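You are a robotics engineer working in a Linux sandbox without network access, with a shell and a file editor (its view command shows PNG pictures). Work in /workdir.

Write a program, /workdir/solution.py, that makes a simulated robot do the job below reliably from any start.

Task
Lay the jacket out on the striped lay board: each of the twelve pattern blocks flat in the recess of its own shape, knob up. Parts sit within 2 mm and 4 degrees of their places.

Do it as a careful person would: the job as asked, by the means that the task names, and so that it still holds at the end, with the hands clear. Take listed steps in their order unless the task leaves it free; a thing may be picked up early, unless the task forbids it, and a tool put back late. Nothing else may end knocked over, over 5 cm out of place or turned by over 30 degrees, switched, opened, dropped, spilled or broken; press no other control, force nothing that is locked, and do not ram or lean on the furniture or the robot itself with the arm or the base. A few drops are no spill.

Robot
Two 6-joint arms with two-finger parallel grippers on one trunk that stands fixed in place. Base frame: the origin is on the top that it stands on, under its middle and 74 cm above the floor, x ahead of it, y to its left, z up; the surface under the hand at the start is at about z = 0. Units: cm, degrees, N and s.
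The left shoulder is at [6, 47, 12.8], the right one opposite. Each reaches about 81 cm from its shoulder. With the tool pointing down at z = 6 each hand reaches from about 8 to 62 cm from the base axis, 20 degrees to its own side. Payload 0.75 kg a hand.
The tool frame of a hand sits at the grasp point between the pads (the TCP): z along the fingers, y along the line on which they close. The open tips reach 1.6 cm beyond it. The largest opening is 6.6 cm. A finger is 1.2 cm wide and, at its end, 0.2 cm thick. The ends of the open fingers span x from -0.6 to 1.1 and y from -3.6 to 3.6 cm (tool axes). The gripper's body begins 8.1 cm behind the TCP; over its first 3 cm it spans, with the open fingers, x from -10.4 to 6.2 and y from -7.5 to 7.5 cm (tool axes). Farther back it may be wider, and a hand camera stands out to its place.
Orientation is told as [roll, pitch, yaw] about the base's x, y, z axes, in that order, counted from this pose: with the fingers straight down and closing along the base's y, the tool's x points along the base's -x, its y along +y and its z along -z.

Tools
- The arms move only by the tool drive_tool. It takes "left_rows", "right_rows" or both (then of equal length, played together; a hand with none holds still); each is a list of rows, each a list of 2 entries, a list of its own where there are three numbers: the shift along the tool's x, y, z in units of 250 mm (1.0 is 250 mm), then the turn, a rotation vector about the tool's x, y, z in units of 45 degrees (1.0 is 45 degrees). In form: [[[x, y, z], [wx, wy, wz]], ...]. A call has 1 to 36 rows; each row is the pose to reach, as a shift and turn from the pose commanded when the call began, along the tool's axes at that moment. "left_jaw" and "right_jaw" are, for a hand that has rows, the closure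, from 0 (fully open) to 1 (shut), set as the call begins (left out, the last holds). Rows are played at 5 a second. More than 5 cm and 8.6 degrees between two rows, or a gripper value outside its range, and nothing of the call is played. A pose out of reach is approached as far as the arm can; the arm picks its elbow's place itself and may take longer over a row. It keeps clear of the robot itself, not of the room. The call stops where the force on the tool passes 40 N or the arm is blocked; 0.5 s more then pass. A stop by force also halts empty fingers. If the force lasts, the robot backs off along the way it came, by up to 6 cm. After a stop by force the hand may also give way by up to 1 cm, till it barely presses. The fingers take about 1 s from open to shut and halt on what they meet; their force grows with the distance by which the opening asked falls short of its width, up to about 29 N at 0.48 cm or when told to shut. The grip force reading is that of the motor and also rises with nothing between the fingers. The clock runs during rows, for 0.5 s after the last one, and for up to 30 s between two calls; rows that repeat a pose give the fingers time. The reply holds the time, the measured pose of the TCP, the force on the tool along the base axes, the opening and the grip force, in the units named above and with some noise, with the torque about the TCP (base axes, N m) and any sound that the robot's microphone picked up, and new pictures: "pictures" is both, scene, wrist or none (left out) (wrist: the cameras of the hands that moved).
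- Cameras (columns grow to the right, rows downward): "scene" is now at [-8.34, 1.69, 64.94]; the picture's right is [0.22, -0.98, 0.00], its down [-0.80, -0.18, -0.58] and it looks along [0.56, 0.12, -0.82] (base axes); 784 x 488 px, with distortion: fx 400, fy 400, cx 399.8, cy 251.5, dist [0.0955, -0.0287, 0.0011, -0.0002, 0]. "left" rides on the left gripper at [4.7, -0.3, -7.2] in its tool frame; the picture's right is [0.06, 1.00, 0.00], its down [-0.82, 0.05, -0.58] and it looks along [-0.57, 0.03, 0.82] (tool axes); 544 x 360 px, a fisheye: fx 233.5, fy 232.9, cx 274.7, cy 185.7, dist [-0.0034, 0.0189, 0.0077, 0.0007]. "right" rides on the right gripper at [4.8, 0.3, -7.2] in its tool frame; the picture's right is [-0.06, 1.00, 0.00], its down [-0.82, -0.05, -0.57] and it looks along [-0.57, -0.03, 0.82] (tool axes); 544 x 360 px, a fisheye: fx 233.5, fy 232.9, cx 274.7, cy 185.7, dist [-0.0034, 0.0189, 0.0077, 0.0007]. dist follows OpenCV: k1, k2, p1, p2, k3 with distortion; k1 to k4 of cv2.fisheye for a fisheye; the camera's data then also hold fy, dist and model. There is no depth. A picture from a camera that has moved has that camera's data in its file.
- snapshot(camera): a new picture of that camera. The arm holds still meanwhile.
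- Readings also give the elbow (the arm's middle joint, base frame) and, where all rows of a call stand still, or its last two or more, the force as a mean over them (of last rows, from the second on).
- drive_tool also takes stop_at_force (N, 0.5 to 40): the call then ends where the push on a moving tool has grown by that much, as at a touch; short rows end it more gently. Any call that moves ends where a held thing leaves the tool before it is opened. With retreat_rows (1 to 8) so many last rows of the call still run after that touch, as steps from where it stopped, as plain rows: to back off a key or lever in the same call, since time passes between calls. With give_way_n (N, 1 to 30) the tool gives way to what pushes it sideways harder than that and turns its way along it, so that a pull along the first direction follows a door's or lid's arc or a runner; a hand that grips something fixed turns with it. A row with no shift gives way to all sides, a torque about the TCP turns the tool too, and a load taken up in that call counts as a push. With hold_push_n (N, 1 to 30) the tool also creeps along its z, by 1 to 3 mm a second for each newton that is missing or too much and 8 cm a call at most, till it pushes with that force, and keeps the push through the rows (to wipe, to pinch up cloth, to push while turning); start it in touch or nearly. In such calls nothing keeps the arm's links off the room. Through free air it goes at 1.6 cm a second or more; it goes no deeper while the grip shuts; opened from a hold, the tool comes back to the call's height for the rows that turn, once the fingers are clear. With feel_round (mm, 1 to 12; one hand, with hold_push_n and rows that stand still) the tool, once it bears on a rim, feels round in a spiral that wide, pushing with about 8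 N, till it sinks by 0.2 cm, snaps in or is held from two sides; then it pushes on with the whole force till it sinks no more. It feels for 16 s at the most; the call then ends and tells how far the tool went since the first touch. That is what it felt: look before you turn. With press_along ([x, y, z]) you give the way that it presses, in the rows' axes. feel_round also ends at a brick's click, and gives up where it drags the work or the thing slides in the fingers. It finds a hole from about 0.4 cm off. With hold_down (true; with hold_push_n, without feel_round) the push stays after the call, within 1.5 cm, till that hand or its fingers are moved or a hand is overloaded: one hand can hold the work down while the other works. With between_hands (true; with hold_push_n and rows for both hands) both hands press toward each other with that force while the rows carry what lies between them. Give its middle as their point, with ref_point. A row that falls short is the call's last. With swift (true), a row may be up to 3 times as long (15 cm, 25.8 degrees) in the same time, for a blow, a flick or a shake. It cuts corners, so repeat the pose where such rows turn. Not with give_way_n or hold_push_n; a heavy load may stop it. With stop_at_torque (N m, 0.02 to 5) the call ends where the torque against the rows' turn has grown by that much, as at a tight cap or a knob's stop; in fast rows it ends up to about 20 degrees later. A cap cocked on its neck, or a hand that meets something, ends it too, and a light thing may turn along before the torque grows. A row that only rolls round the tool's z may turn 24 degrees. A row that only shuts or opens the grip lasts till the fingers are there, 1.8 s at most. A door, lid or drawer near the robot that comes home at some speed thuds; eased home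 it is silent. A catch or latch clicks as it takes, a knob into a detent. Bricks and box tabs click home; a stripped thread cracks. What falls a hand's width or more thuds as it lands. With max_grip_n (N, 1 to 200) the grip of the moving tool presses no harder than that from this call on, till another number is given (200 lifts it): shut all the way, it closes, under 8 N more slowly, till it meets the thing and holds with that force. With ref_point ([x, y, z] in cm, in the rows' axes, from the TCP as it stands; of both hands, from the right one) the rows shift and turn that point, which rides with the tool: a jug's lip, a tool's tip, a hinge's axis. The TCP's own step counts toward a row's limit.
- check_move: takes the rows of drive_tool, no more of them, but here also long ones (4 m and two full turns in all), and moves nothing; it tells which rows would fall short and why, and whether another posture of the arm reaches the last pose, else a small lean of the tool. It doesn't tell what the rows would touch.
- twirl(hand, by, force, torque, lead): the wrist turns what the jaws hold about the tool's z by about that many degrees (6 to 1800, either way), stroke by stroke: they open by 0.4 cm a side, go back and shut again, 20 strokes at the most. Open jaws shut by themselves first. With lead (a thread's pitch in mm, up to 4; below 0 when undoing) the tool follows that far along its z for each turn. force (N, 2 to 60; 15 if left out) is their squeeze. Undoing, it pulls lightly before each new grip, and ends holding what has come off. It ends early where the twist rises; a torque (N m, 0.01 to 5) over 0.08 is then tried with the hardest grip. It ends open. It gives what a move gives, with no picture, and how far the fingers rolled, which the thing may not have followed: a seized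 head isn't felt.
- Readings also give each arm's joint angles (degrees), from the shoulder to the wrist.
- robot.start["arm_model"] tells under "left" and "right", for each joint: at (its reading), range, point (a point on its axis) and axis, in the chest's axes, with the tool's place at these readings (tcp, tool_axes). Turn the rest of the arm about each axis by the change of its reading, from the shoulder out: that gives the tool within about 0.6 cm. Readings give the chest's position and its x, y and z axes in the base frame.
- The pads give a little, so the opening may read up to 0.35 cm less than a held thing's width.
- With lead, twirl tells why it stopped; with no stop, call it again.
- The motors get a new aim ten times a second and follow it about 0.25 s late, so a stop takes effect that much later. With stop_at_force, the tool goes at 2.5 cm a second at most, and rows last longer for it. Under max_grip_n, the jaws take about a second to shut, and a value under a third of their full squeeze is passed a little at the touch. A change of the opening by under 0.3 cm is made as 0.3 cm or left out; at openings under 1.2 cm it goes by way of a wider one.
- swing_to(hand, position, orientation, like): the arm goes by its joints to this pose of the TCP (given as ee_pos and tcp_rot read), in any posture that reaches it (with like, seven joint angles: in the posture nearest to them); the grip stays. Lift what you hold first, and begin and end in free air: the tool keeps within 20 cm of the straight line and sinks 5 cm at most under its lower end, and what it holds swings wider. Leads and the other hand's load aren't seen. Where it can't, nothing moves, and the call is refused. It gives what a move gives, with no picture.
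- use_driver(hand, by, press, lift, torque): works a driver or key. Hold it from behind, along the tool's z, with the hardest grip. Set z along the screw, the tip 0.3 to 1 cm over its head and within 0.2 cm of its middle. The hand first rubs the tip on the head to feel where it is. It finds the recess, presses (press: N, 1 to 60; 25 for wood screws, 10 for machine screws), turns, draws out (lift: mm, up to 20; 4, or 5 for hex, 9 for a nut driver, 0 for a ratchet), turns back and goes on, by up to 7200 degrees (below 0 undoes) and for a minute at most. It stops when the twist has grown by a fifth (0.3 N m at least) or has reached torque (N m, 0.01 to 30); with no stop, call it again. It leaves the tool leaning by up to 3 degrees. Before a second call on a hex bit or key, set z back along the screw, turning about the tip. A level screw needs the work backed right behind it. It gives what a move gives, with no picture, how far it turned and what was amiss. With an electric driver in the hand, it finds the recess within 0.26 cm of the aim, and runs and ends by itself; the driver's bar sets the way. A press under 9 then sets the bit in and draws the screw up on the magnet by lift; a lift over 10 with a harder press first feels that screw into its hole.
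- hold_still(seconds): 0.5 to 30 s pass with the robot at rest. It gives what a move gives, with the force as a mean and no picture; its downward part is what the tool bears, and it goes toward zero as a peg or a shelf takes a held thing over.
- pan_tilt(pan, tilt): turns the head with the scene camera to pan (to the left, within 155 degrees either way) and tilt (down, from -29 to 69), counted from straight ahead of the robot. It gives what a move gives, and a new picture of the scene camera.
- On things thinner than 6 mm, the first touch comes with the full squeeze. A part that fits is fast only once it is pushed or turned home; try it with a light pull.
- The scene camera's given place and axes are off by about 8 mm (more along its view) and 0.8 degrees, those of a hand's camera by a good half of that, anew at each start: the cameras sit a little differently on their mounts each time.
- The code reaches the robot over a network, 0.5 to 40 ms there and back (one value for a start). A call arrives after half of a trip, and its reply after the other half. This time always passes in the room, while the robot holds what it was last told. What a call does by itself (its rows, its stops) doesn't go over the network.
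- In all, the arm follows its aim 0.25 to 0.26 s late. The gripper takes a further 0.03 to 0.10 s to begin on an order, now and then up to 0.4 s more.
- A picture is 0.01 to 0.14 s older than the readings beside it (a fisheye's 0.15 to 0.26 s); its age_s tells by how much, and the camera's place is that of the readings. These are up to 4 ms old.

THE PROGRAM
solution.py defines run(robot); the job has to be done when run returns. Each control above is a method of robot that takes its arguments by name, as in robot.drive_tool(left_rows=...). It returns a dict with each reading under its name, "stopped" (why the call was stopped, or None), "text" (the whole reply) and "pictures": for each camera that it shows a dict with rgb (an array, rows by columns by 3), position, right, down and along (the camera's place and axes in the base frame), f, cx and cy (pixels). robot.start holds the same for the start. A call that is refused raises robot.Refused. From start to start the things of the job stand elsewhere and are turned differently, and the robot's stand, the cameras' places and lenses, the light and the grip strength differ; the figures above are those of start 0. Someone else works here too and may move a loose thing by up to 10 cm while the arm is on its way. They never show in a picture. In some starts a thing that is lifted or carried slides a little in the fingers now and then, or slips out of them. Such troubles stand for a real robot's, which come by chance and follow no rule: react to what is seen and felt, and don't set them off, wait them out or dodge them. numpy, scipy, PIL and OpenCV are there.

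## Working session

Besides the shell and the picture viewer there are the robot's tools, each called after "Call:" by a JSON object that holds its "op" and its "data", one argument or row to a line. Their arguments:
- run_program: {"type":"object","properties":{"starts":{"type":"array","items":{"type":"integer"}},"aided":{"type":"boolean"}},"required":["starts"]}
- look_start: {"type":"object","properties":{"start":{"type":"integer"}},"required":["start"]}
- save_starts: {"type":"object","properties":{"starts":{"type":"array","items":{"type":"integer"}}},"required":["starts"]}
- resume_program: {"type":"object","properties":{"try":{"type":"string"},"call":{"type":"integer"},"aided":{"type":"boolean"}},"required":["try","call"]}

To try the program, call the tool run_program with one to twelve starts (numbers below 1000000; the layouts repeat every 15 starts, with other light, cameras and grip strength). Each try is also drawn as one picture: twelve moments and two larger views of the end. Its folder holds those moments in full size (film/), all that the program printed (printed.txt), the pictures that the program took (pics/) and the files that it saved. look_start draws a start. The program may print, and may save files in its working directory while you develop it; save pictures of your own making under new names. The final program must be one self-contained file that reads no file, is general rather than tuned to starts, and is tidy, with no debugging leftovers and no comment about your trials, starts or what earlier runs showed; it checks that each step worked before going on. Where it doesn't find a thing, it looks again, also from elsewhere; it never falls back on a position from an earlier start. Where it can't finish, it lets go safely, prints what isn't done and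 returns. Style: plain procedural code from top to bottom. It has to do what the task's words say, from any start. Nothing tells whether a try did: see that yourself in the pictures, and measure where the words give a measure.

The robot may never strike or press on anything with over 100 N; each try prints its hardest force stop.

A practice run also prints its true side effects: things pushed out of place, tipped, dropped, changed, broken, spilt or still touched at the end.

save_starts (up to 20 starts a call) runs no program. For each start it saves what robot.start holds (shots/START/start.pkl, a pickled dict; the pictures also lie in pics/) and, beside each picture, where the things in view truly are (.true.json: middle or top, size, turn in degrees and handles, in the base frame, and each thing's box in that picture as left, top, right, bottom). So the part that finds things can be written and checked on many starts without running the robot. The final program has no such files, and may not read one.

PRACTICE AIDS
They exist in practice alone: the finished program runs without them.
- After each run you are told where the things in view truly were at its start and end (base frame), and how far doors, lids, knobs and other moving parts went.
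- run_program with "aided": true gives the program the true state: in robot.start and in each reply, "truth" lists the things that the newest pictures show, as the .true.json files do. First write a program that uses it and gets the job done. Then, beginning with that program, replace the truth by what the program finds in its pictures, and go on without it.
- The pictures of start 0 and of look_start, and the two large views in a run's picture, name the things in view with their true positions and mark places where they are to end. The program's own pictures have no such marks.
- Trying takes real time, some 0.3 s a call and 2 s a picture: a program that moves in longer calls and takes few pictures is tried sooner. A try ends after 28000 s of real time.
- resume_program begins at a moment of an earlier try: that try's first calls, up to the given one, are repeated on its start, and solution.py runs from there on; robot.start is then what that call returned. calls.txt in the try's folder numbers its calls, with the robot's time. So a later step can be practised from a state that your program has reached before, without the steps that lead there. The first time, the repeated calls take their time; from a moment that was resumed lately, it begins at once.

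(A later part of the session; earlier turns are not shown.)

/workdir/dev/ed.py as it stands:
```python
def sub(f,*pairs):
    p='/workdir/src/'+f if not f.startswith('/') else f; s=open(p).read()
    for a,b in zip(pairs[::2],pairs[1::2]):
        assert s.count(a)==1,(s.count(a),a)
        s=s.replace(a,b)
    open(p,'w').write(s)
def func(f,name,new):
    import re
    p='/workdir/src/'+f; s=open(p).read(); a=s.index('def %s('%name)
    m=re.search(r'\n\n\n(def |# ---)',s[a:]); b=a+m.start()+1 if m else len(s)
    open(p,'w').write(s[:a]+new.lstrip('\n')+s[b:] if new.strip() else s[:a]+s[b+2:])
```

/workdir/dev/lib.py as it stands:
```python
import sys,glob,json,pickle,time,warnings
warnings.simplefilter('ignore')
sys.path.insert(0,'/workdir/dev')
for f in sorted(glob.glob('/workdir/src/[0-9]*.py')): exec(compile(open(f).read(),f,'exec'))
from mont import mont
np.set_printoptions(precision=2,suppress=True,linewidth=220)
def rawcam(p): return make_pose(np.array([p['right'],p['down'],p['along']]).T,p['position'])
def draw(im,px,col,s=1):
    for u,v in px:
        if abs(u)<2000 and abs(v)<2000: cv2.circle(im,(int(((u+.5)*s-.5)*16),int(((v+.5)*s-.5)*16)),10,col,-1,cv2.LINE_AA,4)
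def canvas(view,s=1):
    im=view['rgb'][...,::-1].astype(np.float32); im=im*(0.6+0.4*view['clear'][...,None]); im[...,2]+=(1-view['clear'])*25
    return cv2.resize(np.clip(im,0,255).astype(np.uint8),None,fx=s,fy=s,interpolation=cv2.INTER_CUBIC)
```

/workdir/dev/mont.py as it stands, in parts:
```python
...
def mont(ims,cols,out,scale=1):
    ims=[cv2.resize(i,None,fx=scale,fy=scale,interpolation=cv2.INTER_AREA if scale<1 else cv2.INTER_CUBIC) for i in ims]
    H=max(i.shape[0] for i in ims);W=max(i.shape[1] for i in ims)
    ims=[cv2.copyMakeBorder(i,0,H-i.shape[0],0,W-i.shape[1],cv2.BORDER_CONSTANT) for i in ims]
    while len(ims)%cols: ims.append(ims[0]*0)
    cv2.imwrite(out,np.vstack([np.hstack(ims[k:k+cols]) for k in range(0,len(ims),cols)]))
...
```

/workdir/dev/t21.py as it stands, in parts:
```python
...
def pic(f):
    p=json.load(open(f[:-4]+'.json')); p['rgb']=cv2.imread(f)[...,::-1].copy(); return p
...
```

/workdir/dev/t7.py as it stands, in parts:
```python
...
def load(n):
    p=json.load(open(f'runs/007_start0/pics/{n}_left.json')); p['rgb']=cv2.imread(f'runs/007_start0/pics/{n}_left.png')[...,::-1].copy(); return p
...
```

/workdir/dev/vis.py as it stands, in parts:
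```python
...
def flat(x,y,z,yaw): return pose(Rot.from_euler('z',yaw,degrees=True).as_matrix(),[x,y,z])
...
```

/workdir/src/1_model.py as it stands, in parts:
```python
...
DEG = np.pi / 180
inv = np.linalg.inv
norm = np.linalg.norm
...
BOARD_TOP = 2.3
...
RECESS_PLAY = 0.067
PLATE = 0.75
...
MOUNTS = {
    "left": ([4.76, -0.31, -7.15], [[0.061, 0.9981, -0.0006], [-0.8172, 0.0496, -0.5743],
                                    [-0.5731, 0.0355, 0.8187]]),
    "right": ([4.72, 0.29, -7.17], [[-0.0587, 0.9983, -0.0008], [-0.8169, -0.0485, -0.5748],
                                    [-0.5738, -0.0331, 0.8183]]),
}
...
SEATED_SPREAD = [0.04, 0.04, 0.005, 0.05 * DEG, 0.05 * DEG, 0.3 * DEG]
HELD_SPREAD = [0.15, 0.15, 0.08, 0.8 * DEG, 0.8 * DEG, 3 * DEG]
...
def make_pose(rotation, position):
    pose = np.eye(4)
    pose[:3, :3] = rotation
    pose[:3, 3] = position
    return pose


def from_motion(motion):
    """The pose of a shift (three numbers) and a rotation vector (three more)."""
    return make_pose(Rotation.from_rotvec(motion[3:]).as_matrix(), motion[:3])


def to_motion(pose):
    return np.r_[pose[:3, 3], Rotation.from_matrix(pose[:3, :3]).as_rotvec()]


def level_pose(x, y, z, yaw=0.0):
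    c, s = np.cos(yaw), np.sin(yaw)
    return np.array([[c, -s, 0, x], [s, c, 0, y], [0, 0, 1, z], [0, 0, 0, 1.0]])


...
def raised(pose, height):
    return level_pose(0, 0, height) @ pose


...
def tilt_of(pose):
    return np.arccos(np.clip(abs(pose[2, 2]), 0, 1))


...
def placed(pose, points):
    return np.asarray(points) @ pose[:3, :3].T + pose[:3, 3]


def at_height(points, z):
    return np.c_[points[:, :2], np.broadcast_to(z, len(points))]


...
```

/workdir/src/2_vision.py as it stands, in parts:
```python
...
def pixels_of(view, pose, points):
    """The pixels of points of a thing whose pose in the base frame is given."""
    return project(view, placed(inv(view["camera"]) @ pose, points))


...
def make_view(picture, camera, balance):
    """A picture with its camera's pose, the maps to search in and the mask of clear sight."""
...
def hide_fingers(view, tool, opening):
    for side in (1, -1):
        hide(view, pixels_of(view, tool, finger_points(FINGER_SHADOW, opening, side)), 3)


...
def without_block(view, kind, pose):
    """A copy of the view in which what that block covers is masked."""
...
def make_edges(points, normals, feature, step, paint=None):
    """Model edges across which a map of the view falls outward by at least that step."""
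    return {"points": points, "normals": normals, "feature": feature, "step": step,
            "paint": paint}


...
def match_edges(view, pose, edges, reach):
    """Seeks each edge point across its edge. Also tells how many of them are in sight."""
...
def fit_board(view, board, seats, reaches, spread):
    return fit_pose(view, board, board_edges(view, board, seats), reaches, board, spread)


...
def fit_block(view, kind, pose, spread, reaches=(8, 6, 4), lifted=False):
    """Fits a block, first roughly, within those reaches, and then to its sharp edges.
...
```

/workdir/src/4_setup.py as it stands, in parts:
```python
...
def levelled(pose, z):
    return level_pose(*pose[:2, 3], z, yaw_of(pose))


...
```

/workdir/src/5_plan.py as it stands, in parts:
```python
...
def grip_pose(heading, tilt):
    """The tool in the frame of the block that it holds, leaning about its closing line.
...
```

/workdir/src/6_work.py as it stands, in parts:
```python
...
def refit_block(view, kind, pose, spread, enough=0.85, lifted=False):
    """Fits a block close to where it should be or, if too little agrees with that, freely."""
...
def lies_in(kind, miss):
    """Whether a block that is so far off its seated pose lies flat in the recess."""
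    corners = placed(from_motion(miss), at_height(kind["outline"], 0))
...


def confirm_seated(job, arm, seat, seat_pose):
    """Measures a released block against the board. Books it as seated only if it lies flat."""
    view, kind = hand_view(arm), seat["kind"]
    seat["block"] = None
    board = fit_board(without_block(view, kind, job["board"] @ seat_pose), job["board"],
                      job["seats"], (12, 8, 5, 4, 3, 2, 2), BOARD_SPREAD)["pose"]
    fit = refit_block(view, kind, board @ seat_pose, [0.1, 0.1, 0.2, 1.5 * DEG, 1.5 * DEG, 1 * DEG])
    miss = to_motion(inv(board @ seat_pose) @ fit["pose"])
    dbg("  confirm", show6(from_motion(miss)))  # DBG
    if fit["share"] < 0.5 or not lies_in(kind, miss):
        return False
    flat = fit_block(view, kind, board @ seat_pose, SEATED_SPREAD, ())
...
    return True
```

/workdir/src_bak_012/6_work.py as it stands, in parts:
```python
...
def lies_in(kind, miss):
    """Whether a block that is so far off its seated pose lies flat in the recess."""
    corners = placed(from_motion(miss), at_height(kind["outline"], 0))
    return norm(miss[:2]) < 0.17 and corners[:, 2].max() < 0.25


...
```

View /workdir/v/a.png

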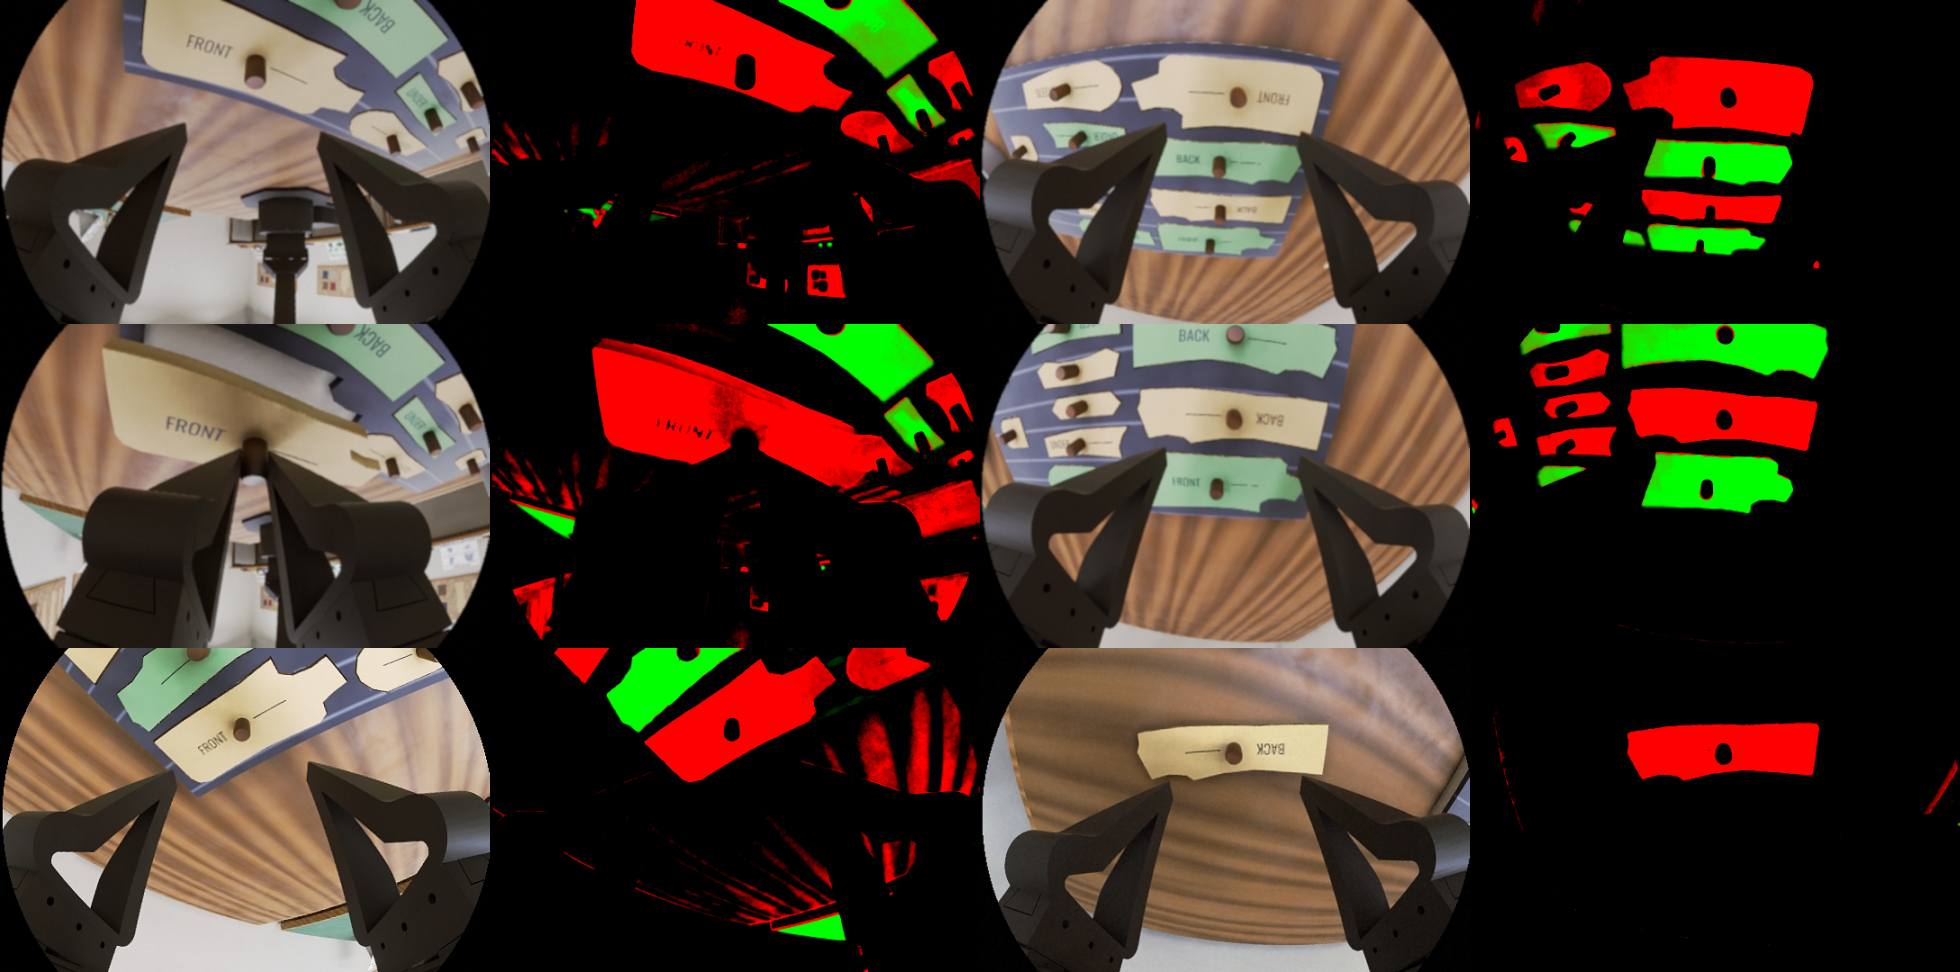

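```bash
cd /workdir && diff -r src_bak_012 src; python3 - <<'E'
exec(open('dev/ed.py').read())
sub('6_work.py','return norm(miss[:2]) < 0.17 and corners[:, 2].max() < 0.25','return norm(miss[:2]) < 0.25 and corners[:, 2].max() < 0.25',
'''    flat = fit_block(view, kind, board @ seat_pose, SEATED_SPREAD, ())
    seat.update(block=levelled(inv(board) @ flat["pose"], seat_pose[2, 3]), pose=seat_pose)
''','''    flat = fit_block(view, kind, board @ seat_pose, SEATED_SPREAD, ())
    play = 0.7 * RECESS_PLAY * np.array([1, 1, 0, 0, 0, 1 / kind["radius"]])
    offset = np.clip(to_motion(inv(board @ seat_pose) @ flat["pose"]), -play, play)
    seat.update(block=seat_pose @ from_motion(offset), pose=seat_pose)
''')
E
grep -h "hover miss False" -B4 runs/012_start8/printed.txt; grep -h "   fit tan" -A1 runs/012_start*/printed.txt | grep -A1 -B0 "fit tan" | awk '/fit tan/{f=$0} /free/{print f; print $0}' | wc -l
```

```text
diff -r src_bak_012/1_model.py src/1_model.py
78c78
< JOINT_HIGH = np.array([170, 80.5, 160, 95, 124, 172]) * DEG
---
> JOINT_HIGH = np.array([170, 80.9, 160, 95, 124, 172]) * DEG
129c129
< MOST_TILT = 60                          # and to fetch a far block
---
> MOST_TILT = 64                          # and to fetch a far block
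diff -r src_bak_012/2_vision.py src/2_vision.py
42,43c42,44
<     tan = (ramp(green - red + 0.35 * (green - blue), -0.115, -0.065) * (1 - greenish)
<            * ramp(green - blue, 0.06, 0.12) * ramp(colour[..., 1], 70, 95))
---
>     reddest = np.minimum(0.09 + 0.35 * (green - blue), 0.9 * (green - blue))
>     tan = (ramp(reddest - (red - green), -0.025, 0.025) * (1 - greenish)
>            * ramp(green - blue, 0.04, 0.085) * ramp(colour[..., 1], 70, 95))
diff -r src_bak_012/5_plan.py src/5_plan.py
6,7c6,12
<     """The tool in the frame of the block that it holds, leaning about its closing line."""
<     return level_pose(0, 0, GRIP_HEIGHT, heading) @ pitched(np.pi - tilt) @ level_pose(*-GRIP_POINT)
---
>     """The tool in the frame of the block that it holds, leaning about its closing line.
> 
>     A tool that leans far takes the knob higher up and nearer to its tips.
>     """
>     far = ramp(tilt, 52 * DEG, 64 * DEG)
>     return (level_pose(0, 0, GRIP_HEIGHT + 0.35 * far, heading) @ pitched(np.pi - tilt)
>             @ level_pose(*-GRIP_POINT) @ level_pose(0, 0, -0.3 * far))
46c51
<         if shoulder > 78.5 or elbow < 13 or roll > 80 or not 10 < pitch < 119 or spin > 162:
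---
>         if elbow < 13 or roll > 80 or not 7 < pitch < 119 or spin > 162:
48c53
<         cost += (0.5 * max(0, 40 - elbow) + 0.2 * max(0, roll - 40)
---
>         cost += (6 * max(0, shoulder - 77) + 0.5 * max(0, 40 - elbow) + 0.2 * max(0, roll - 40)
90c95
<     return np.interp(distance, (52, 58, 66, 78, 80), (0, 3, 27, 60, 200))
---
>     return np.interp(distance, (52, 58, 66, 78, 80), (0, 3, 27, 64, 200))
[291 560s]    board 539 0.93 <0.2 -1.0 0.5 mm -0.35 -0.00 -0.03>
[293 563s]    fit tan belt 39 0.51 <0.1 0.1 -0.1 mm 0.03 -0.08 -0.15>
[293 563s]       free 35 0.45 <0.1 0.2 -0.0 mm 2.00 -0.45 0.07>
[293 563s]    board 316 0.78 <0.1 0.2 0.0 mm 0.01 -0.10 -0.00>
[293 563s]   hover miss False <-0.2 0.6 10.7 mm -0.26 -0.02 -0.22>
[298 568s]    fit tan belt 42 0.55 <0.0 0.2 -0.0 mm 0.03 0.02 -0.03>
[298 568s]       free 43 0.55 <0.0 0.2 0.0 mm 2.10 -0.29 0.17>
[298 568s]    board 329 0.77 <0.1 -0.1 -0.1 mm 0.01 0.01 -0.04>
[298 568s]   hover miss False <0.1 -0.5 12.0 mm -0.11 -0.16 0.16>
182
```

```bash
cd /workdir && tail -22 runs/012_start4/solution.py | cut -c1-200; tail -c 600 runs/012_start4/printed.txt | cat -A | tail -5 | cut -c1-200; cat dev/replay.py
```

```text
    def keep(self, name, kw, reply):
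        slim = {k: v for k, v in reply.items() if k in ("stopped", "clock") or k.split("_", 1)[-1] in ("joint angles", "ee_pos", "tcp_rot", "grip_width", "grasp_force", "ft_force")}; slim["text"] = ""
        slim["pictures"] = {k: {a: b for a, b in p.items() if a != "rgb"} for k, p in reply.get("pictures", {}).items()}
        DBG["log"].append((name, kw, slim))
    def __getattr__(self, name):
        def call(**kw):
            reply = getattr(self.robot, name)(**kw)
            DBG["n"] += 1; DBG["clock"] = reply.get("clock", DBG["clock"]); self.keep(name, kw, reply)
            if reply["stopped"] or "short" in reply["text"]: dbg("!!", reply["stopped"], [l for l in reply["text"].split("\n") if "short" in l])
            for l in reply["text"].split("\n"):
                if "sound" in l or "heard" in l: dbg("!!", l)
            return reply
        return call
plain_run = run
def run(robot):
    try: plain_run(robot)
    finally:
        if not getattr(robot, "replay", False):
            import lzma, base64, json
            print("LOG", base64.b64encode(lzma.compress(json.dumps(DBG["log"], default=lambda a: np.asarray(a).tolist()).encode())).decode())
            print(" " * 2500)
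STOP_TRIES, STOP_SEATED = 8, 99
[371 758s]    head sees tan undersleeve 0.94$
[371 758s]    head sees tan collar 1.00$
[371 758s]    head sees tan belt 1.00$
[371 758s]    head sees tan pocket 1.00$
Not in their recesses: tan pocket.$
# python3 dev/replay.py run [first last] : replays the recorded replies; draws overlays for calls first..last
import sys,os
exec(open('/workdir/dev/lib.py').read()) if not os.environ.get('OWN') else (exec(open('/workdir/dev/lib.py').read()))
exec(open('/workdir/dev/dbg.py').read()); STOP_TRIES=STOP_SEATED=99
def load_log(run):
    d=f'/workdir/runs/{run}' if os.path.isdir(f'/workdir/runs/{run}') else glob.glob(f'/workdir/runs/{run}*')[0]; import lzma,base64; L=json.loads(lzma.decompress(base64.b64decode([l for l in open(d+'/printed.txt') if l.startswith('LOG ')][0][4:])))
    files={c:sorted(glob.glob(f'{d}/pics/*_{c}.png'),key=lambda p:int(os.path.basename(p).split('_')[0])) for c in ('scene','left','right')}
    for n,kw,r in L:
        for c,p in r['pictures'].items(): p['file']=files[c].pop(0)
    return L
def full(r):
    return dict(r,pictures={c:dict(p,rgb=cv2.imread(p['file'])[...,::-1].copy()) for c,p in r['pictures'].items()})
class Done(BaseException): pass
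class Replay:
    replay=True; Refused=KeyError
    def __init__(s,L,last): s.L=L; s.k=0; s.start=full(L[0][2]); s.last=last
    def __getattr__(s,name):
        def call(**kw):
            s.k+=1
            if s.k>=len(s.L) or s.k>s.last: raise Done
            n,k0,r=s.L[s.k]
            if n!=name or set(k0)!=set(kw): print('DIVERGED at',s.k,n,list(k0),name,list(kw)); raise Done
            return full(r)
        return call
IMS=[]
def overlay(view,kind,pose):
    if FIRST<=DBG['n']:
        im=canvas(view,2); draw(im,pixels_of(view,pose,kind['edge'][0]),(0,0,255),2); cv2.putText(im,str(DBG['n']),(5,30),0,1,(255,255,255),2); IMS.append(im)
def overlay_board(view,pose,seats):
    if FIRST<=DBG['n']:
        im=canvas(view,2)
        for e in board_edges(view,pose,seats):
            if len(e['points']):
                draw(im,pixels_of(view,pose,e['points']),(0,0,255),2); P,tg,ac,ns=match_edges(view,pose,e,2); draw(im,tg[np.abs(np.sum((tg-pixels_of(view,pose,P))*ac,1))<.8],(0,255,0),2)
        cv2.putText(im,str(DBG['n']),(5,30),0,1,(255,255,255),2); IMS.append(im)
if __name__=='__main__':
    FIRST,LAST=(int(sys.argv[2]),int(sys.argv[3])) if len(sys.argv)>2 else (10**6,10**6)
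    try: run(Replay(load_log(sys.argv[1]),LAST))
    except Done: pass
    if IMS: mont(IMS[:6],2,'/workdir/v/a.png',.75)
```

```bash
cd /workdir && cat > dev/t34.py <<'E'
# collects the pictures of held blocks from the runs, with the expected pose of the block
exec(open('/workdir/dev/t21.py').read().split("if __name__")[0])
import re,os
BAL=pickle.load(open('/tmp/bal.pkl','rb')); OUT=[]
def six(l):
    m=re.search(r'<(.*) mm (.*)>',l); v=np.array(list(map(float,(m.group(1)+' '+m.group(2)).split()))); return from_motion(np.r_[v[:3]/10,v[3:]*DEG])
for run in sorted(glob.glob('/workdir/runs/012*')):
    files=sorted([f for f in glob.glob(run+'/pics/*.png') if 'scene' not in f and '/000_' not in f]); calls={}; order=[]; mount={}; held=None
    for l in open(run+'/printed.txt'):
        if not l.startswith('['): continue
        n=int(l[1:].split()[0]); t=l.split('] ',1)[1]; w=t.split()
        if w[0]=='PLAN': name=w[1]+' '+w[2]; arm=w[3]; grip=grip_pose(float(w[7])*DEG,float(w[5])*DEG)
        if w[0]=='mount':
            pl,ax=MOUNTS[w[1]]; mount[w[1]]=inv(six(l))@make_pose(Rotation.from_matrix(np.transpose(ax)).as_matrix(),pl)
        if w[0] in('mount','sight','fit') and n not in calls: calls[n]=[]; order.append(n)
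        if w[0]=='lifted': held=inv(grip)
        if w[0] in('fit','free','board') : calls[n].append(l)
        if w[0]=='board':
            L=calls[n]; sh=[float(x.split('<')[0].split()[-1]) for x in L[:-1]]
            pick=1 if len(sh)>1 and sh[1]>max(.55,sh[0]+.12) else 0
            before=held
            if sh[pick]>.55: held=held@six(L[pick])
            OUT.append(dict(run=run,n=n,k=len(order)-1,name=name,arm=arm,before=before,after=held,mount=mount[arm],share=sh[pick],tilt=tilt_of(grip)/DEG))
    print(run,len(files),len(order))
    for o in OUT:
        if o['run']==run: o['file']=files[o['k']] if o['k']<len(files) else None; o['ok']=len(files)==len(order); o['bal']=BAL[run,o['arm']]
pickle.dump(OUT,open('/tmp/held.pkl','wb'))
print(len(OUT)); 
for o in sorted(OUT,key=lambda o:o['share'])[:25]: print(o['run'][-8:],o['n'],o['name'],o['share'],round(o['tilt']),o['ok'],o['file'][-14:],o['arm'])
E
python3 dev/t34.py
```

```text
/workdir/runs/012_start10 144 144
/workdir/runs/012_start11 92 92
/workdir/runs/012_start12 88 87
/workdir/runs/012_start13 91 91
/workdir/runs/012_start14 97 97
/workdir/runs/012_start15 87 87
/workdir/runs/012_start4 74 74
/workdir/runs/012_start5 90 90
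/workdir/runs/012_start6 89 89
/workdir/runs/012_start7 90 90
/workdir/runs/012_start8 90 90
/workdir/runs/012_start9 92 92
326
_start13 229 tan backpart 0.44 20 True s/266_left.png left
2_start8 293 tan belt 0.51 28 True /335_right.png right
2_start8 298 tan belt 0.55 28 True /340_right.png right
2_start9 327 tan forepart 0.56 32 True s/369_left.png left
_start15 221 tan undersleeve 0.6 20 True s/258_left.png left
_start15 242 tan forepart 0.6 20 True /280_right.png right
_start15 311 tan backpart 0.6 24 True /354_right.png right
2_start7 269 tan forepart 0.63 12 True /310_right.png right
2_start8 303 tan belt 0.64 28 True /345_right.png right
2_start7 251 tan collar 0.65 12 True /291_right.png right
2_start9 265 tan backpart 0.65 20 True /304_right.png right
_start12 200 tan forepart 0.66 8 False /227_right.png right
2_start8 291 tan belt 0.68 28 True /333_right.png right
_start12 228 tan belt 0.69 20 False /256_right.png right
2_start6 258 tan sleeve 0.69 28 True s/299_left.png left
_start10 451 tan forepart 0.71 12 True /500_right.png right
_start15 259 tan forepart 0.71 20 True /299_right.png right
2_start9 218 tan undersleeve 0.71 8 True s/253_left.png left
_start15 264 tan forepart 0.73 20 True /304_right.png right
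_start10 183 tan forepart 0.74 8 True /217_right.png right
_start12 251 tan backpart 0.74 28 False /283_right.png right
_start11 121 tan forepart 0.75 0 True /148_right.png right
_start11 91 tan backpart 0.76 0 True /114_right.png right
_start13 43 tan pocket 0.76 0 True /058_right.png right
2_start4 143 tan sleeve 0.76 12 True s/173_left.png left
```

```bash
cd /workdir && cat > dev/t35.py <<'E'
exec(open('/workdir/dev/t21.py').read().split("if __name__")[0])
H=[o for o in pickle.load(open('/tmp/held.pkl','rb')) if o['ok'] or o['n']<150]
KIND={k['name']:k for k in kinds}
UP=np.diag([1,1,1,1.])
def hview(o):
    p=pic(o['file']); tool=inv(o['before']); v=make_view(p,tool@o['mount'],o['bal']); hide_fingers(v,tool,1.1); return v,tool
def sil(view,kind,pose):
    points,normals=kind['edge']; side=np.sum((placed(inv(pose),view['camera'][:3,3])-points)*normals,1)>0
    return at_height(points,-PLATE*side),normals
if __name__=='__main__':
    ims=[]
    for o in sorted(H,key=lambda o:o['share'])[int(sys.argv[1]):int(sys.argv[2])]:
        v,tool=hview(o); kind=KIND[o['name']]; f=refit_block(v,kind,tool@o['after'],HELD_SPREAD,lifted=True) if 0 else fit_block(v,kind,tool@o['after'],[.3,.3,.3,.03,.03,.05],lifted=True)
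        im=canvas(v,2); P,N=sil(v,kind,f['pose']); draw(im,pixels_of(v,f['pose'],P),(0,0,255),2)
        Q,tg,ac,ns=match_edges(v,f['pose'],make_edges(P,N,'yellow',7),2); draw(im,tg[np.abs(np.sum((tg-pixels_of(v,f['pose'],Q))*ac,1))<.8],(0,255,0),2)
        cv2.putText(im,'%s %d %.2f %.2f'%(o['run'][-7:],o['n'],o['share'],f['share']),(5,390),0,1,(255,255,255),2); ims.append(im[:400,100:1000])
    mont(ims,2,'/workdir/v/a.png',1)
E
python3 dev/t35.py 0 8
```

```text
(no output)
```

View /workdir/v/a.png

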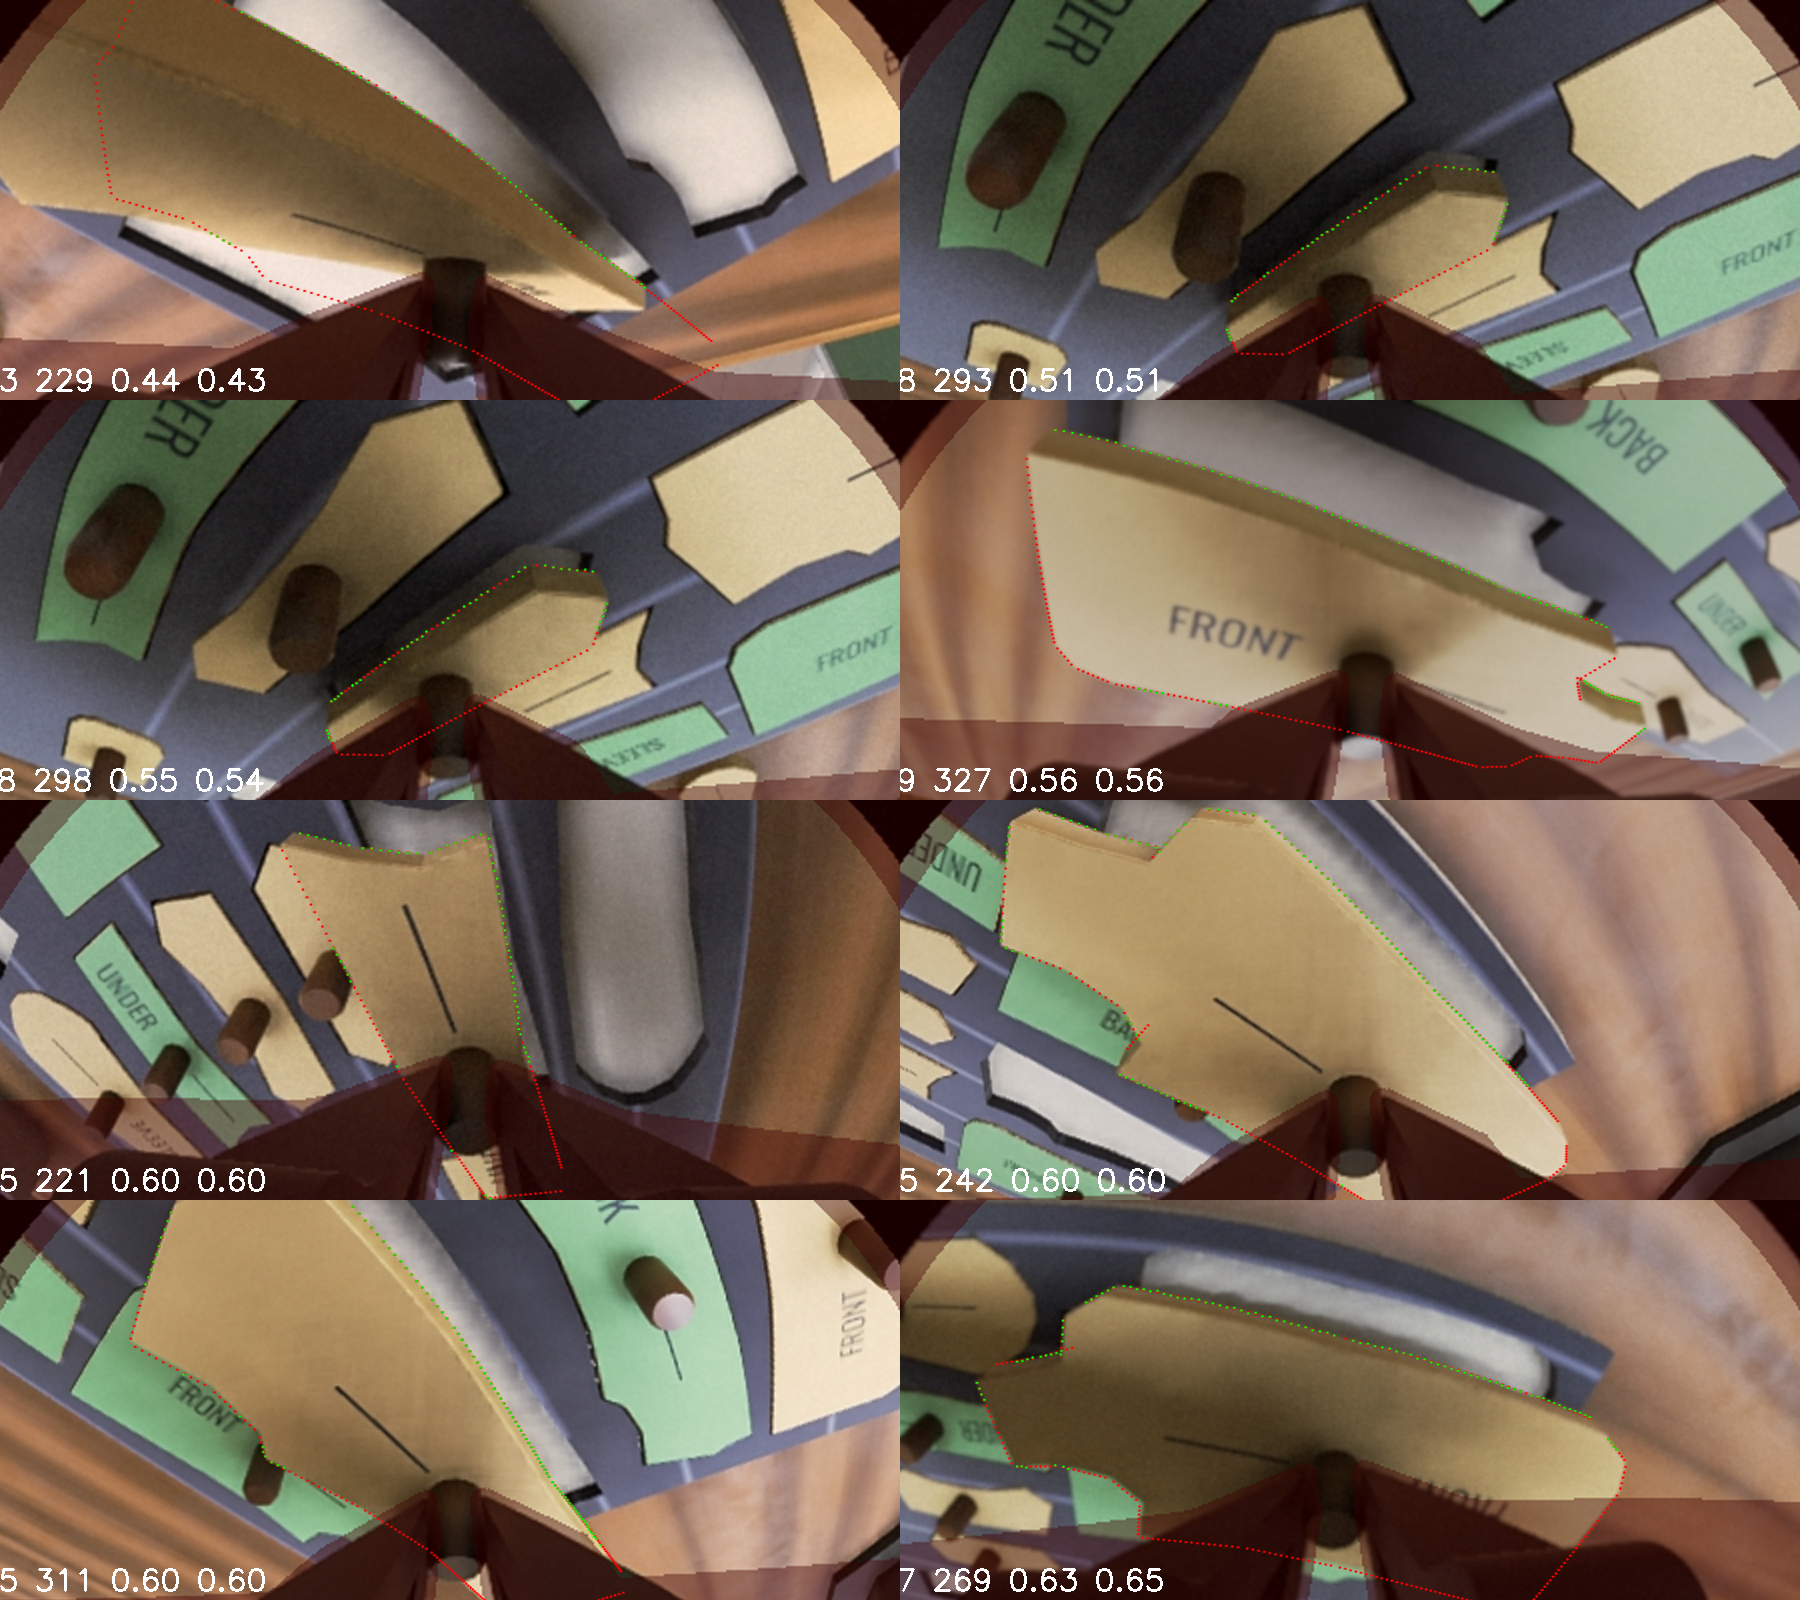

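```bash
cd /workdir && awk -F'[][ ]' '($2>=215 && $2<=262)' runs/012_start13/printed.txt | grep -v "head sees"; cd runs/012_start13/pics; ls | grep png | sed -n '50,66p' | tr '\n' ' '; echo; cd /workdir; for f in runs/012*/printed.txt; do grep -H "   free" $f | python3 -c "
import sys,re,numpy as np
for l in sys.stdin:
    m=re.search(r'free (\d+) (\S+) <(.*) mm (.*)>',l); v=np.array(list(map(float,(m.group(3)+' '+m.group(4)).split())))
    if float(m.group(2))>.6 and (abs(v[:3]).max()>2.5 or abs(v[3:]).max()>3): print(l.strip()[5:])
"; done
```

```text
[215 439s]   pressed <-0.3 0.4 -0.8 mm -0.23 0.01 0.03> ('F', [-0.9, 0.5, 7.8])
[220 446s]    fit tan pocket 93 1.00 <-0.2 0.3 -0.9 mm -0.10 0.25 0.04>
[220 446s]   confirm <-0.2 0.3 -0.9 mm -0.10 0.25 0.04>
[220 446s] PLAN tan backpart left tilt 20 heading 130 seat (16.15 32.13 0.71 yaw -89.8 tilt 0.0) -> (50.11 2.34 2.40 yaw -157.3 tilt 0.0)
[222 453s]    fit tan backpart 220 1.00 <0.1 -0.0 0.1 mm -0.22 0.28 0.12>
[222 453s]     candidate tan backpart 0.93
[222 453s]   look tan backpart (16.13 32.26 0.84 yaw -89.6 tilt 0.4) moved <-1.3 -0.2 1.3 mm -0.22 0.33 0.19>
[224 456s]    fit tan backpart 174 1.00 <0.2 0.4 -0.3 mm 0.06 -0.17 -0.04>
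[225 458s]   at grip <-0.1 -0.5 -0.7 mm -0.45 -0.12 -0.10>
[227 462s]   lifted 1.11 20.9
[229 468s]    fit tan backpart 68 0.44 <-0.5 -1.6 -0.1 mm 0.01 -0.28 6.91>
[229 468s]       free 91 0.56 <-8.0 0.4 -6.5 mm -0.18 -9.41 3.00>
[229 468s]    board 262 0.76 <-0.1 0.3 0.6 mm -0.05 -0.16 0.04>
[234 474s]    fit tan backpart 55 0.36 <1.1 -0.6 -1.0 mm -0.65 0.05 7.12>
[234 474s]       free 158 0.99 <0.3 -1.0 -0.8 mm -8.96 -6.34 4.64>
[234 474s]    board 240 0.82 <-0.5 0.2 -0.3 mm -0.07 0.03 0.05>
[234 474s]   hover miss True <0.2 -1.5 11.8 mm -8.98 -6.19 4.77>
[239 480s]    fit tan backpart 142 0.84 <-0.6 -0.1 0.6 mm 1.17 0.13 4.95>
[239 480s]       free 141 0.83 <-0.0 0.2 0.4 mm 2.10 0.74 5.31>
[239 480s]    board 196 0.77 <-0.5 0.4 0.0 mm 0.07 0.03 0.05>
[239 480s]   hover miss True <-1.2 0.4 14.0 mm 1.27 0.32 4.94>
[244 486s]    fit tan backpart 149 0.88 <0.2 -0.1 0.1 mm 0.30 0.35 0.15>
[244 486s]    board 169 0.68 <0.2 -0.0 0.1 mm 0.04 -0.05 -0.07>
[244 486s]   hover miss True <0.5 0.2 11.5 mm 0.36 0.37 0.09>
[248 490s]   low miss <-1.4 -0.3 6.8 mm 0.11 0.40 0.24>
[249 492s]   bearing <-0.5 0.6 5.2 mm 0.25 0.21 0.04> ('F', [-0.4, -0.9, 2.6])
[250 499s]   stirred <-0.5 -0.5 0.6 mm -0.22 0.02 -0.02> ('F', [-2.7, 3.1, 1.9])
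[251 500s]   pressed <-0.7 0.5 0.4 mm 0.11 0.08 0.01> ('F', [-0.1, 1.6, 4.5])
[256 508s]    fit tan backpart 207 0.99 <0.2 0.2 -0.4 mm -0.63 0.23 0.24>
[256 508s]   confirm <0.2 0.2 -0.4 mm -0.63 0.23 0.24>
[256 508s] PLAN tan sleeve right tilt 16 heading -120 seat (25.72 -37.42 0.70 yaw -88.4 tilt 0.0) -> (31.26 8.74 2.40 yaw -157.3 tilt 0.0)
[259 523s]    fit tan sleeve 197 1.00 <0.0 -0.0 -0.1 mm -0.12 0.12 -0.05>
[259 523s]     candidate tan sleeve 0.96
[259 523s]   look tan sleeve (25.71 -37.57 0.70 yaw -88.5 tilt 0.2) moved <1.5 -0.1 -0.1 mm -0.11 0.11 -0.05>
[261 526s]    fit tan sleeve 161 1.00 <-0.2 0.4 -0.1 mm -0.29 0.02 0.01>
[262 528s]   at grip <-0.2 -0.1 0.3 mm -0.07 0.11 -0.26>
231_left.png 233_left.png 241_left.png 245_left.png 256_left.png 259_left.png 261_left.png 266_left.png 271_left.png 277_left.png 282_left.png 295_left.png 298_right.png 300_right.png 306_right.png 311_right.png 322_right.png 
012_start10/printed.txt:[201 405s]       free 135 0.87 <-0.3 -1.9 -3.6 mm -0.53 0.49 0.39>
012_start10/printed.txt:[250 491s]       free 54 0.79 <1.2 -2.8 6.9 mm 7.60 -9.32 -0.86>
012_start10/printed.txt:[525 1010s]       free 163 0.83 <-1.4 -0.7 -2.6 mm 1.31 -0.61 -0.58>
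012_start10/printed.txt:[555 1073s]       free 164 0.83 <-1.2 -0.8 -2.6 mm 0.69 -0.70 -0.47>
012_start11/printed.txt:[381 739s]       free 94 0.82 <-0.1 0.7 -0.4 mm -3.82 -1.84 -0.93>
012_start13/printed.txt:[234 474s]       free 158 0.99 <0.3 -1.0 -0.8 mm -8.96 -6.34 4.64>
012_start13/printed.txt:[239 480s]       free 141 0.83 <-0.0 0.2 0.4 mm 2.10 0.74 5.31>
012_start14/printed.txt:[58 143s]       free 142 1.00 <0.1 0.9 2.0 mm 11.75 0.38 -0.08>
012_start4/printed.txt:[339 677s]       free 71 0.80 <-0.7 1.3 3.6 mm -0.08 3.10 -1.06>
012_start5/printed.txt:[209 432s]       free 147 0.97 <0.1 1.1 -0.5 mm 10.36 0.11 -0.58>
012_start5/printed.txt:[224 461s]       free 181 0.99 <-0.2 1.3 0.7 mm 8.75 0.70 -0.45>
012_start5/printed.txt:[355 699s]       free 53 0.65 <-0.1 0.2 1.8 mm 7.10 4.46 3.66>
012_start5/printed.txt:[355 699s]       free 65 0.81 <-0.1 -0.4 1.6 mm -7.35 -4.83 3.64>
012_start7/printed.txt:[269 517s]       free 100 0.62 <1.3 0.2 1.0 mm 4.80 1.30 -0.01>
012_start9/printed.txt:[108 245s]       free 149 0.97 <0.0 -0.3 -6.4 mm -0.27 0.20 -0.78>
012_start9/printed.txt:[218 460s]       free 67 0.73 <0.3 0.5 -0.6 mm -3.04 0.38 -0.68>
012_start9/printed.txt:[265 552s]       free 112 0.68 <0.4 0.8 2.3 mm -10.80 -0.02 0.11>
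012_start9/printed.txt:[344 708s]       free 177 0.71 <-1.3 0.8 -3.0 mm 0.80 0.27 0.26>
```

```bash
cd /workdir && python3 - <<'E'
exec(open('dev/ed.py').read())
sub('/workdir/dev/t34.py',"mount={}; held=None","mount={}; held=None; seated={}",
"        if w[0]=='mount':","""        if w[0]=='calibration': q=re.search(r'\\((\\S+) (\\S+) \\S+ yaw (\\S+)',t).groups(); B=level_pose(float(q[0]),float(q[1]),BOARD_TOP,float(q[2])*DEG)
        if w[0]=='PLAN' and 'seat' in w:
            q=re.search(r'-> \\((\\S+) (\\S+) \\S+ yaw (\\S+)',t).groups(); G=inv(B)@level_pose(float(q[0]),float(q[1]),2.4,float(q[2])*DEG)
            si,sp=min([(k,p) for k,s in enumerate(seats) for p in s['poses']],key=lambda a:norm(to_motion(inv(a[1])@G))); seated.pop(si,0)
        if w[0]=='lifted': first=True
        if w[0]=='pressed': seated[si]=sp
        if w[0]=='mount':""",
"OUT.append(dict(run=run,","OUT.append(dict(first=first,seated={k:v for k,v in seated.items() if k!=si},sp=sp,run=run,",
"tilt=tilt_of(grip)/DEG))","tilt=tilt_of(grip)/DEG)); first=False",
"pickle.dump(OUT,","""KIND={k['name']:k for k in kinds}; GOOD=[]
for o in OUT:
    if not(o['ok'] or o['n']<150) : continue
    p=pic(o['file']); tool=raised(o['sp'],4.3 if o['first'] else 1.15)@inv(o['before']); v=make_view(p,tool@o['mount'],o['bal']); hide_fingers(v,tool,1.1)
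    S=[dict(s,block=o['seated'].get(k)) for k,s in enumerate(seats)]; kind=KIND[o['name']]
    f=fit_block(v,kind,tool@o['after'],[.2,.2,.2,.02,.02,.03],lifted=True)
    b=fit_board(without_block(v,kind,f['pose']),np.eye(4),S,(12,8,5,4,3,2,2),[.5,.5,.5,.02,.02,.02])
    o.update(tool=tool,pose=f['pose'],board=b['pose'],bshare=b['share'],fshare=f['share']); GOOD.append(o)
OUT=GOOD; print(np.percentile([o['bshare'] for o in OUT],[0,5,25,50]))
pickle.dump(OUT,""")
E
python3 dev/t34.py | tail -27 | head -3
cat > dev/t36.py <<'E'
# recovery of the held block's pose after a slide in the fingers
exec(open('/workdir/dev/t21.py').read().split("if __name__")[0]); dbg=overlay=show6=lambda *a:0
H=[o for o in pickle.load(open('/tmp/held.pkl','rb')) if o['share']>.5 and o['bshare']>.5 and not(o['run'].endswith('13') and o['n'] in(229,239))]
KIND={k['name']:k for k in kinds}
def hview(o):
    p=pic(o['file']); v=make_view(p,o['tool']@o['mount'],o['bal']); hide_fingers(v,o['tool'],1.1); return v
def jobof(o): return {'board':o['board'],'seats':[dict(s,block=o['seated'].get(k)) for k,s in enumerate(seats)]}
def err(kind,a,b): return norm(placed(a,kind['edge'][0])-placed(b,kind['edge'][0]),axis=1).max()
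if __name__=='__main__':
    rng=np.random.default_rng(1); R=[]; t0=time.time(); size=float(sys.argv[1])
    for o in H[::int(sys.argv[2])]:
        v=hview(o); kind=KIND[o['name']]
        ax=rng.normal(size=3); ax/=norm(ax); sh=rng.normal(size=3)*[1,0,1]; sh/=norm(sh)
        c=o['pose']@level_pose(0,0,1.15); c[:3,:3]=o['tool'][:3,:3]
        D=c@from_motion(size*np.r_[sh*rng.uniform(0,.7),ax*rng.uniform(5,16)*DEG])@inv(c)
        if 'measure_held' in globals(): f=measure_held(jobof(o),v,kind,D@o['pose'],o['board'])
        else: f=refit_block(v,kind,D@o['pose'],HELD_SPREAD,lifted=True)
        R.append((f['share'],err(kind,f['pose'],o['pose']),kind['paint']=='tan',o['run'][-7:],o['n'],o['name'],f['count']))
    A=np.array([r[:3] for r in R]); print(len(A),'%.1fs each'%((time.time()-t0)/len(A)))
    for nm,m in (('tan',A[:,2]==1),('green',A[:,2]==0)):
        g=A[m&(A[:,1]<.3)]; b=A[m&(A[:,1]>=.3)]
        print(nm,'right',len(g),'share pct',np.percentile(g[:,0],[0,2,10,50]),'err med/90',np.percentile(g[:,1],[50,90]),'| wrong',len(b),' '.join('%.2f/%.1f'%tuple(x[:2]) for x in sorted(b.tolist())[::-1][:14]))
    pickle.dump(R,open('/tmp/R.pkl','wb'))
E
python3 dev/t36.py 0 1 & python3 dev/t36.py 1 1; wait
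```

```text
[0.34 0.63 0.77 0.84]
312
_start13 229 tan backpart 0.44 20 True s/266_left.png left
308 0.0s each
tan right 200 share pct [0.51 0.6  0.76 0.96] err med/90 [0.01 0.02] | wrong 0 
green right 108 share pct [0.89 0.9  0.93 0.99] err med/90 [0.   0.01] | wrong 0 
308 0.1s each
tan right 143 share pct [0.56 0.69 0.79 0.96] err med/90 [0.08 0.24] | wrong 57 1.00/0.6 1.00/0.4 1.00/0.4 0.99/0.3 0.99/0.5 0.98/0.6 0.94/0.5 0.94/0.5 0.94/0.4 0.93/0.4 0.91/0.6 0.91/0.4 0.91/0.4 0.91/0.6
green right 102 share pct [0.86 0.89 0.92 0.99] err med/90 [0.03 0.13] | wrong 6 0.97/0.4 0.95/0.4 0.94/0.6 0.91/0.3 0.90/0.3 0.88/0.7
```

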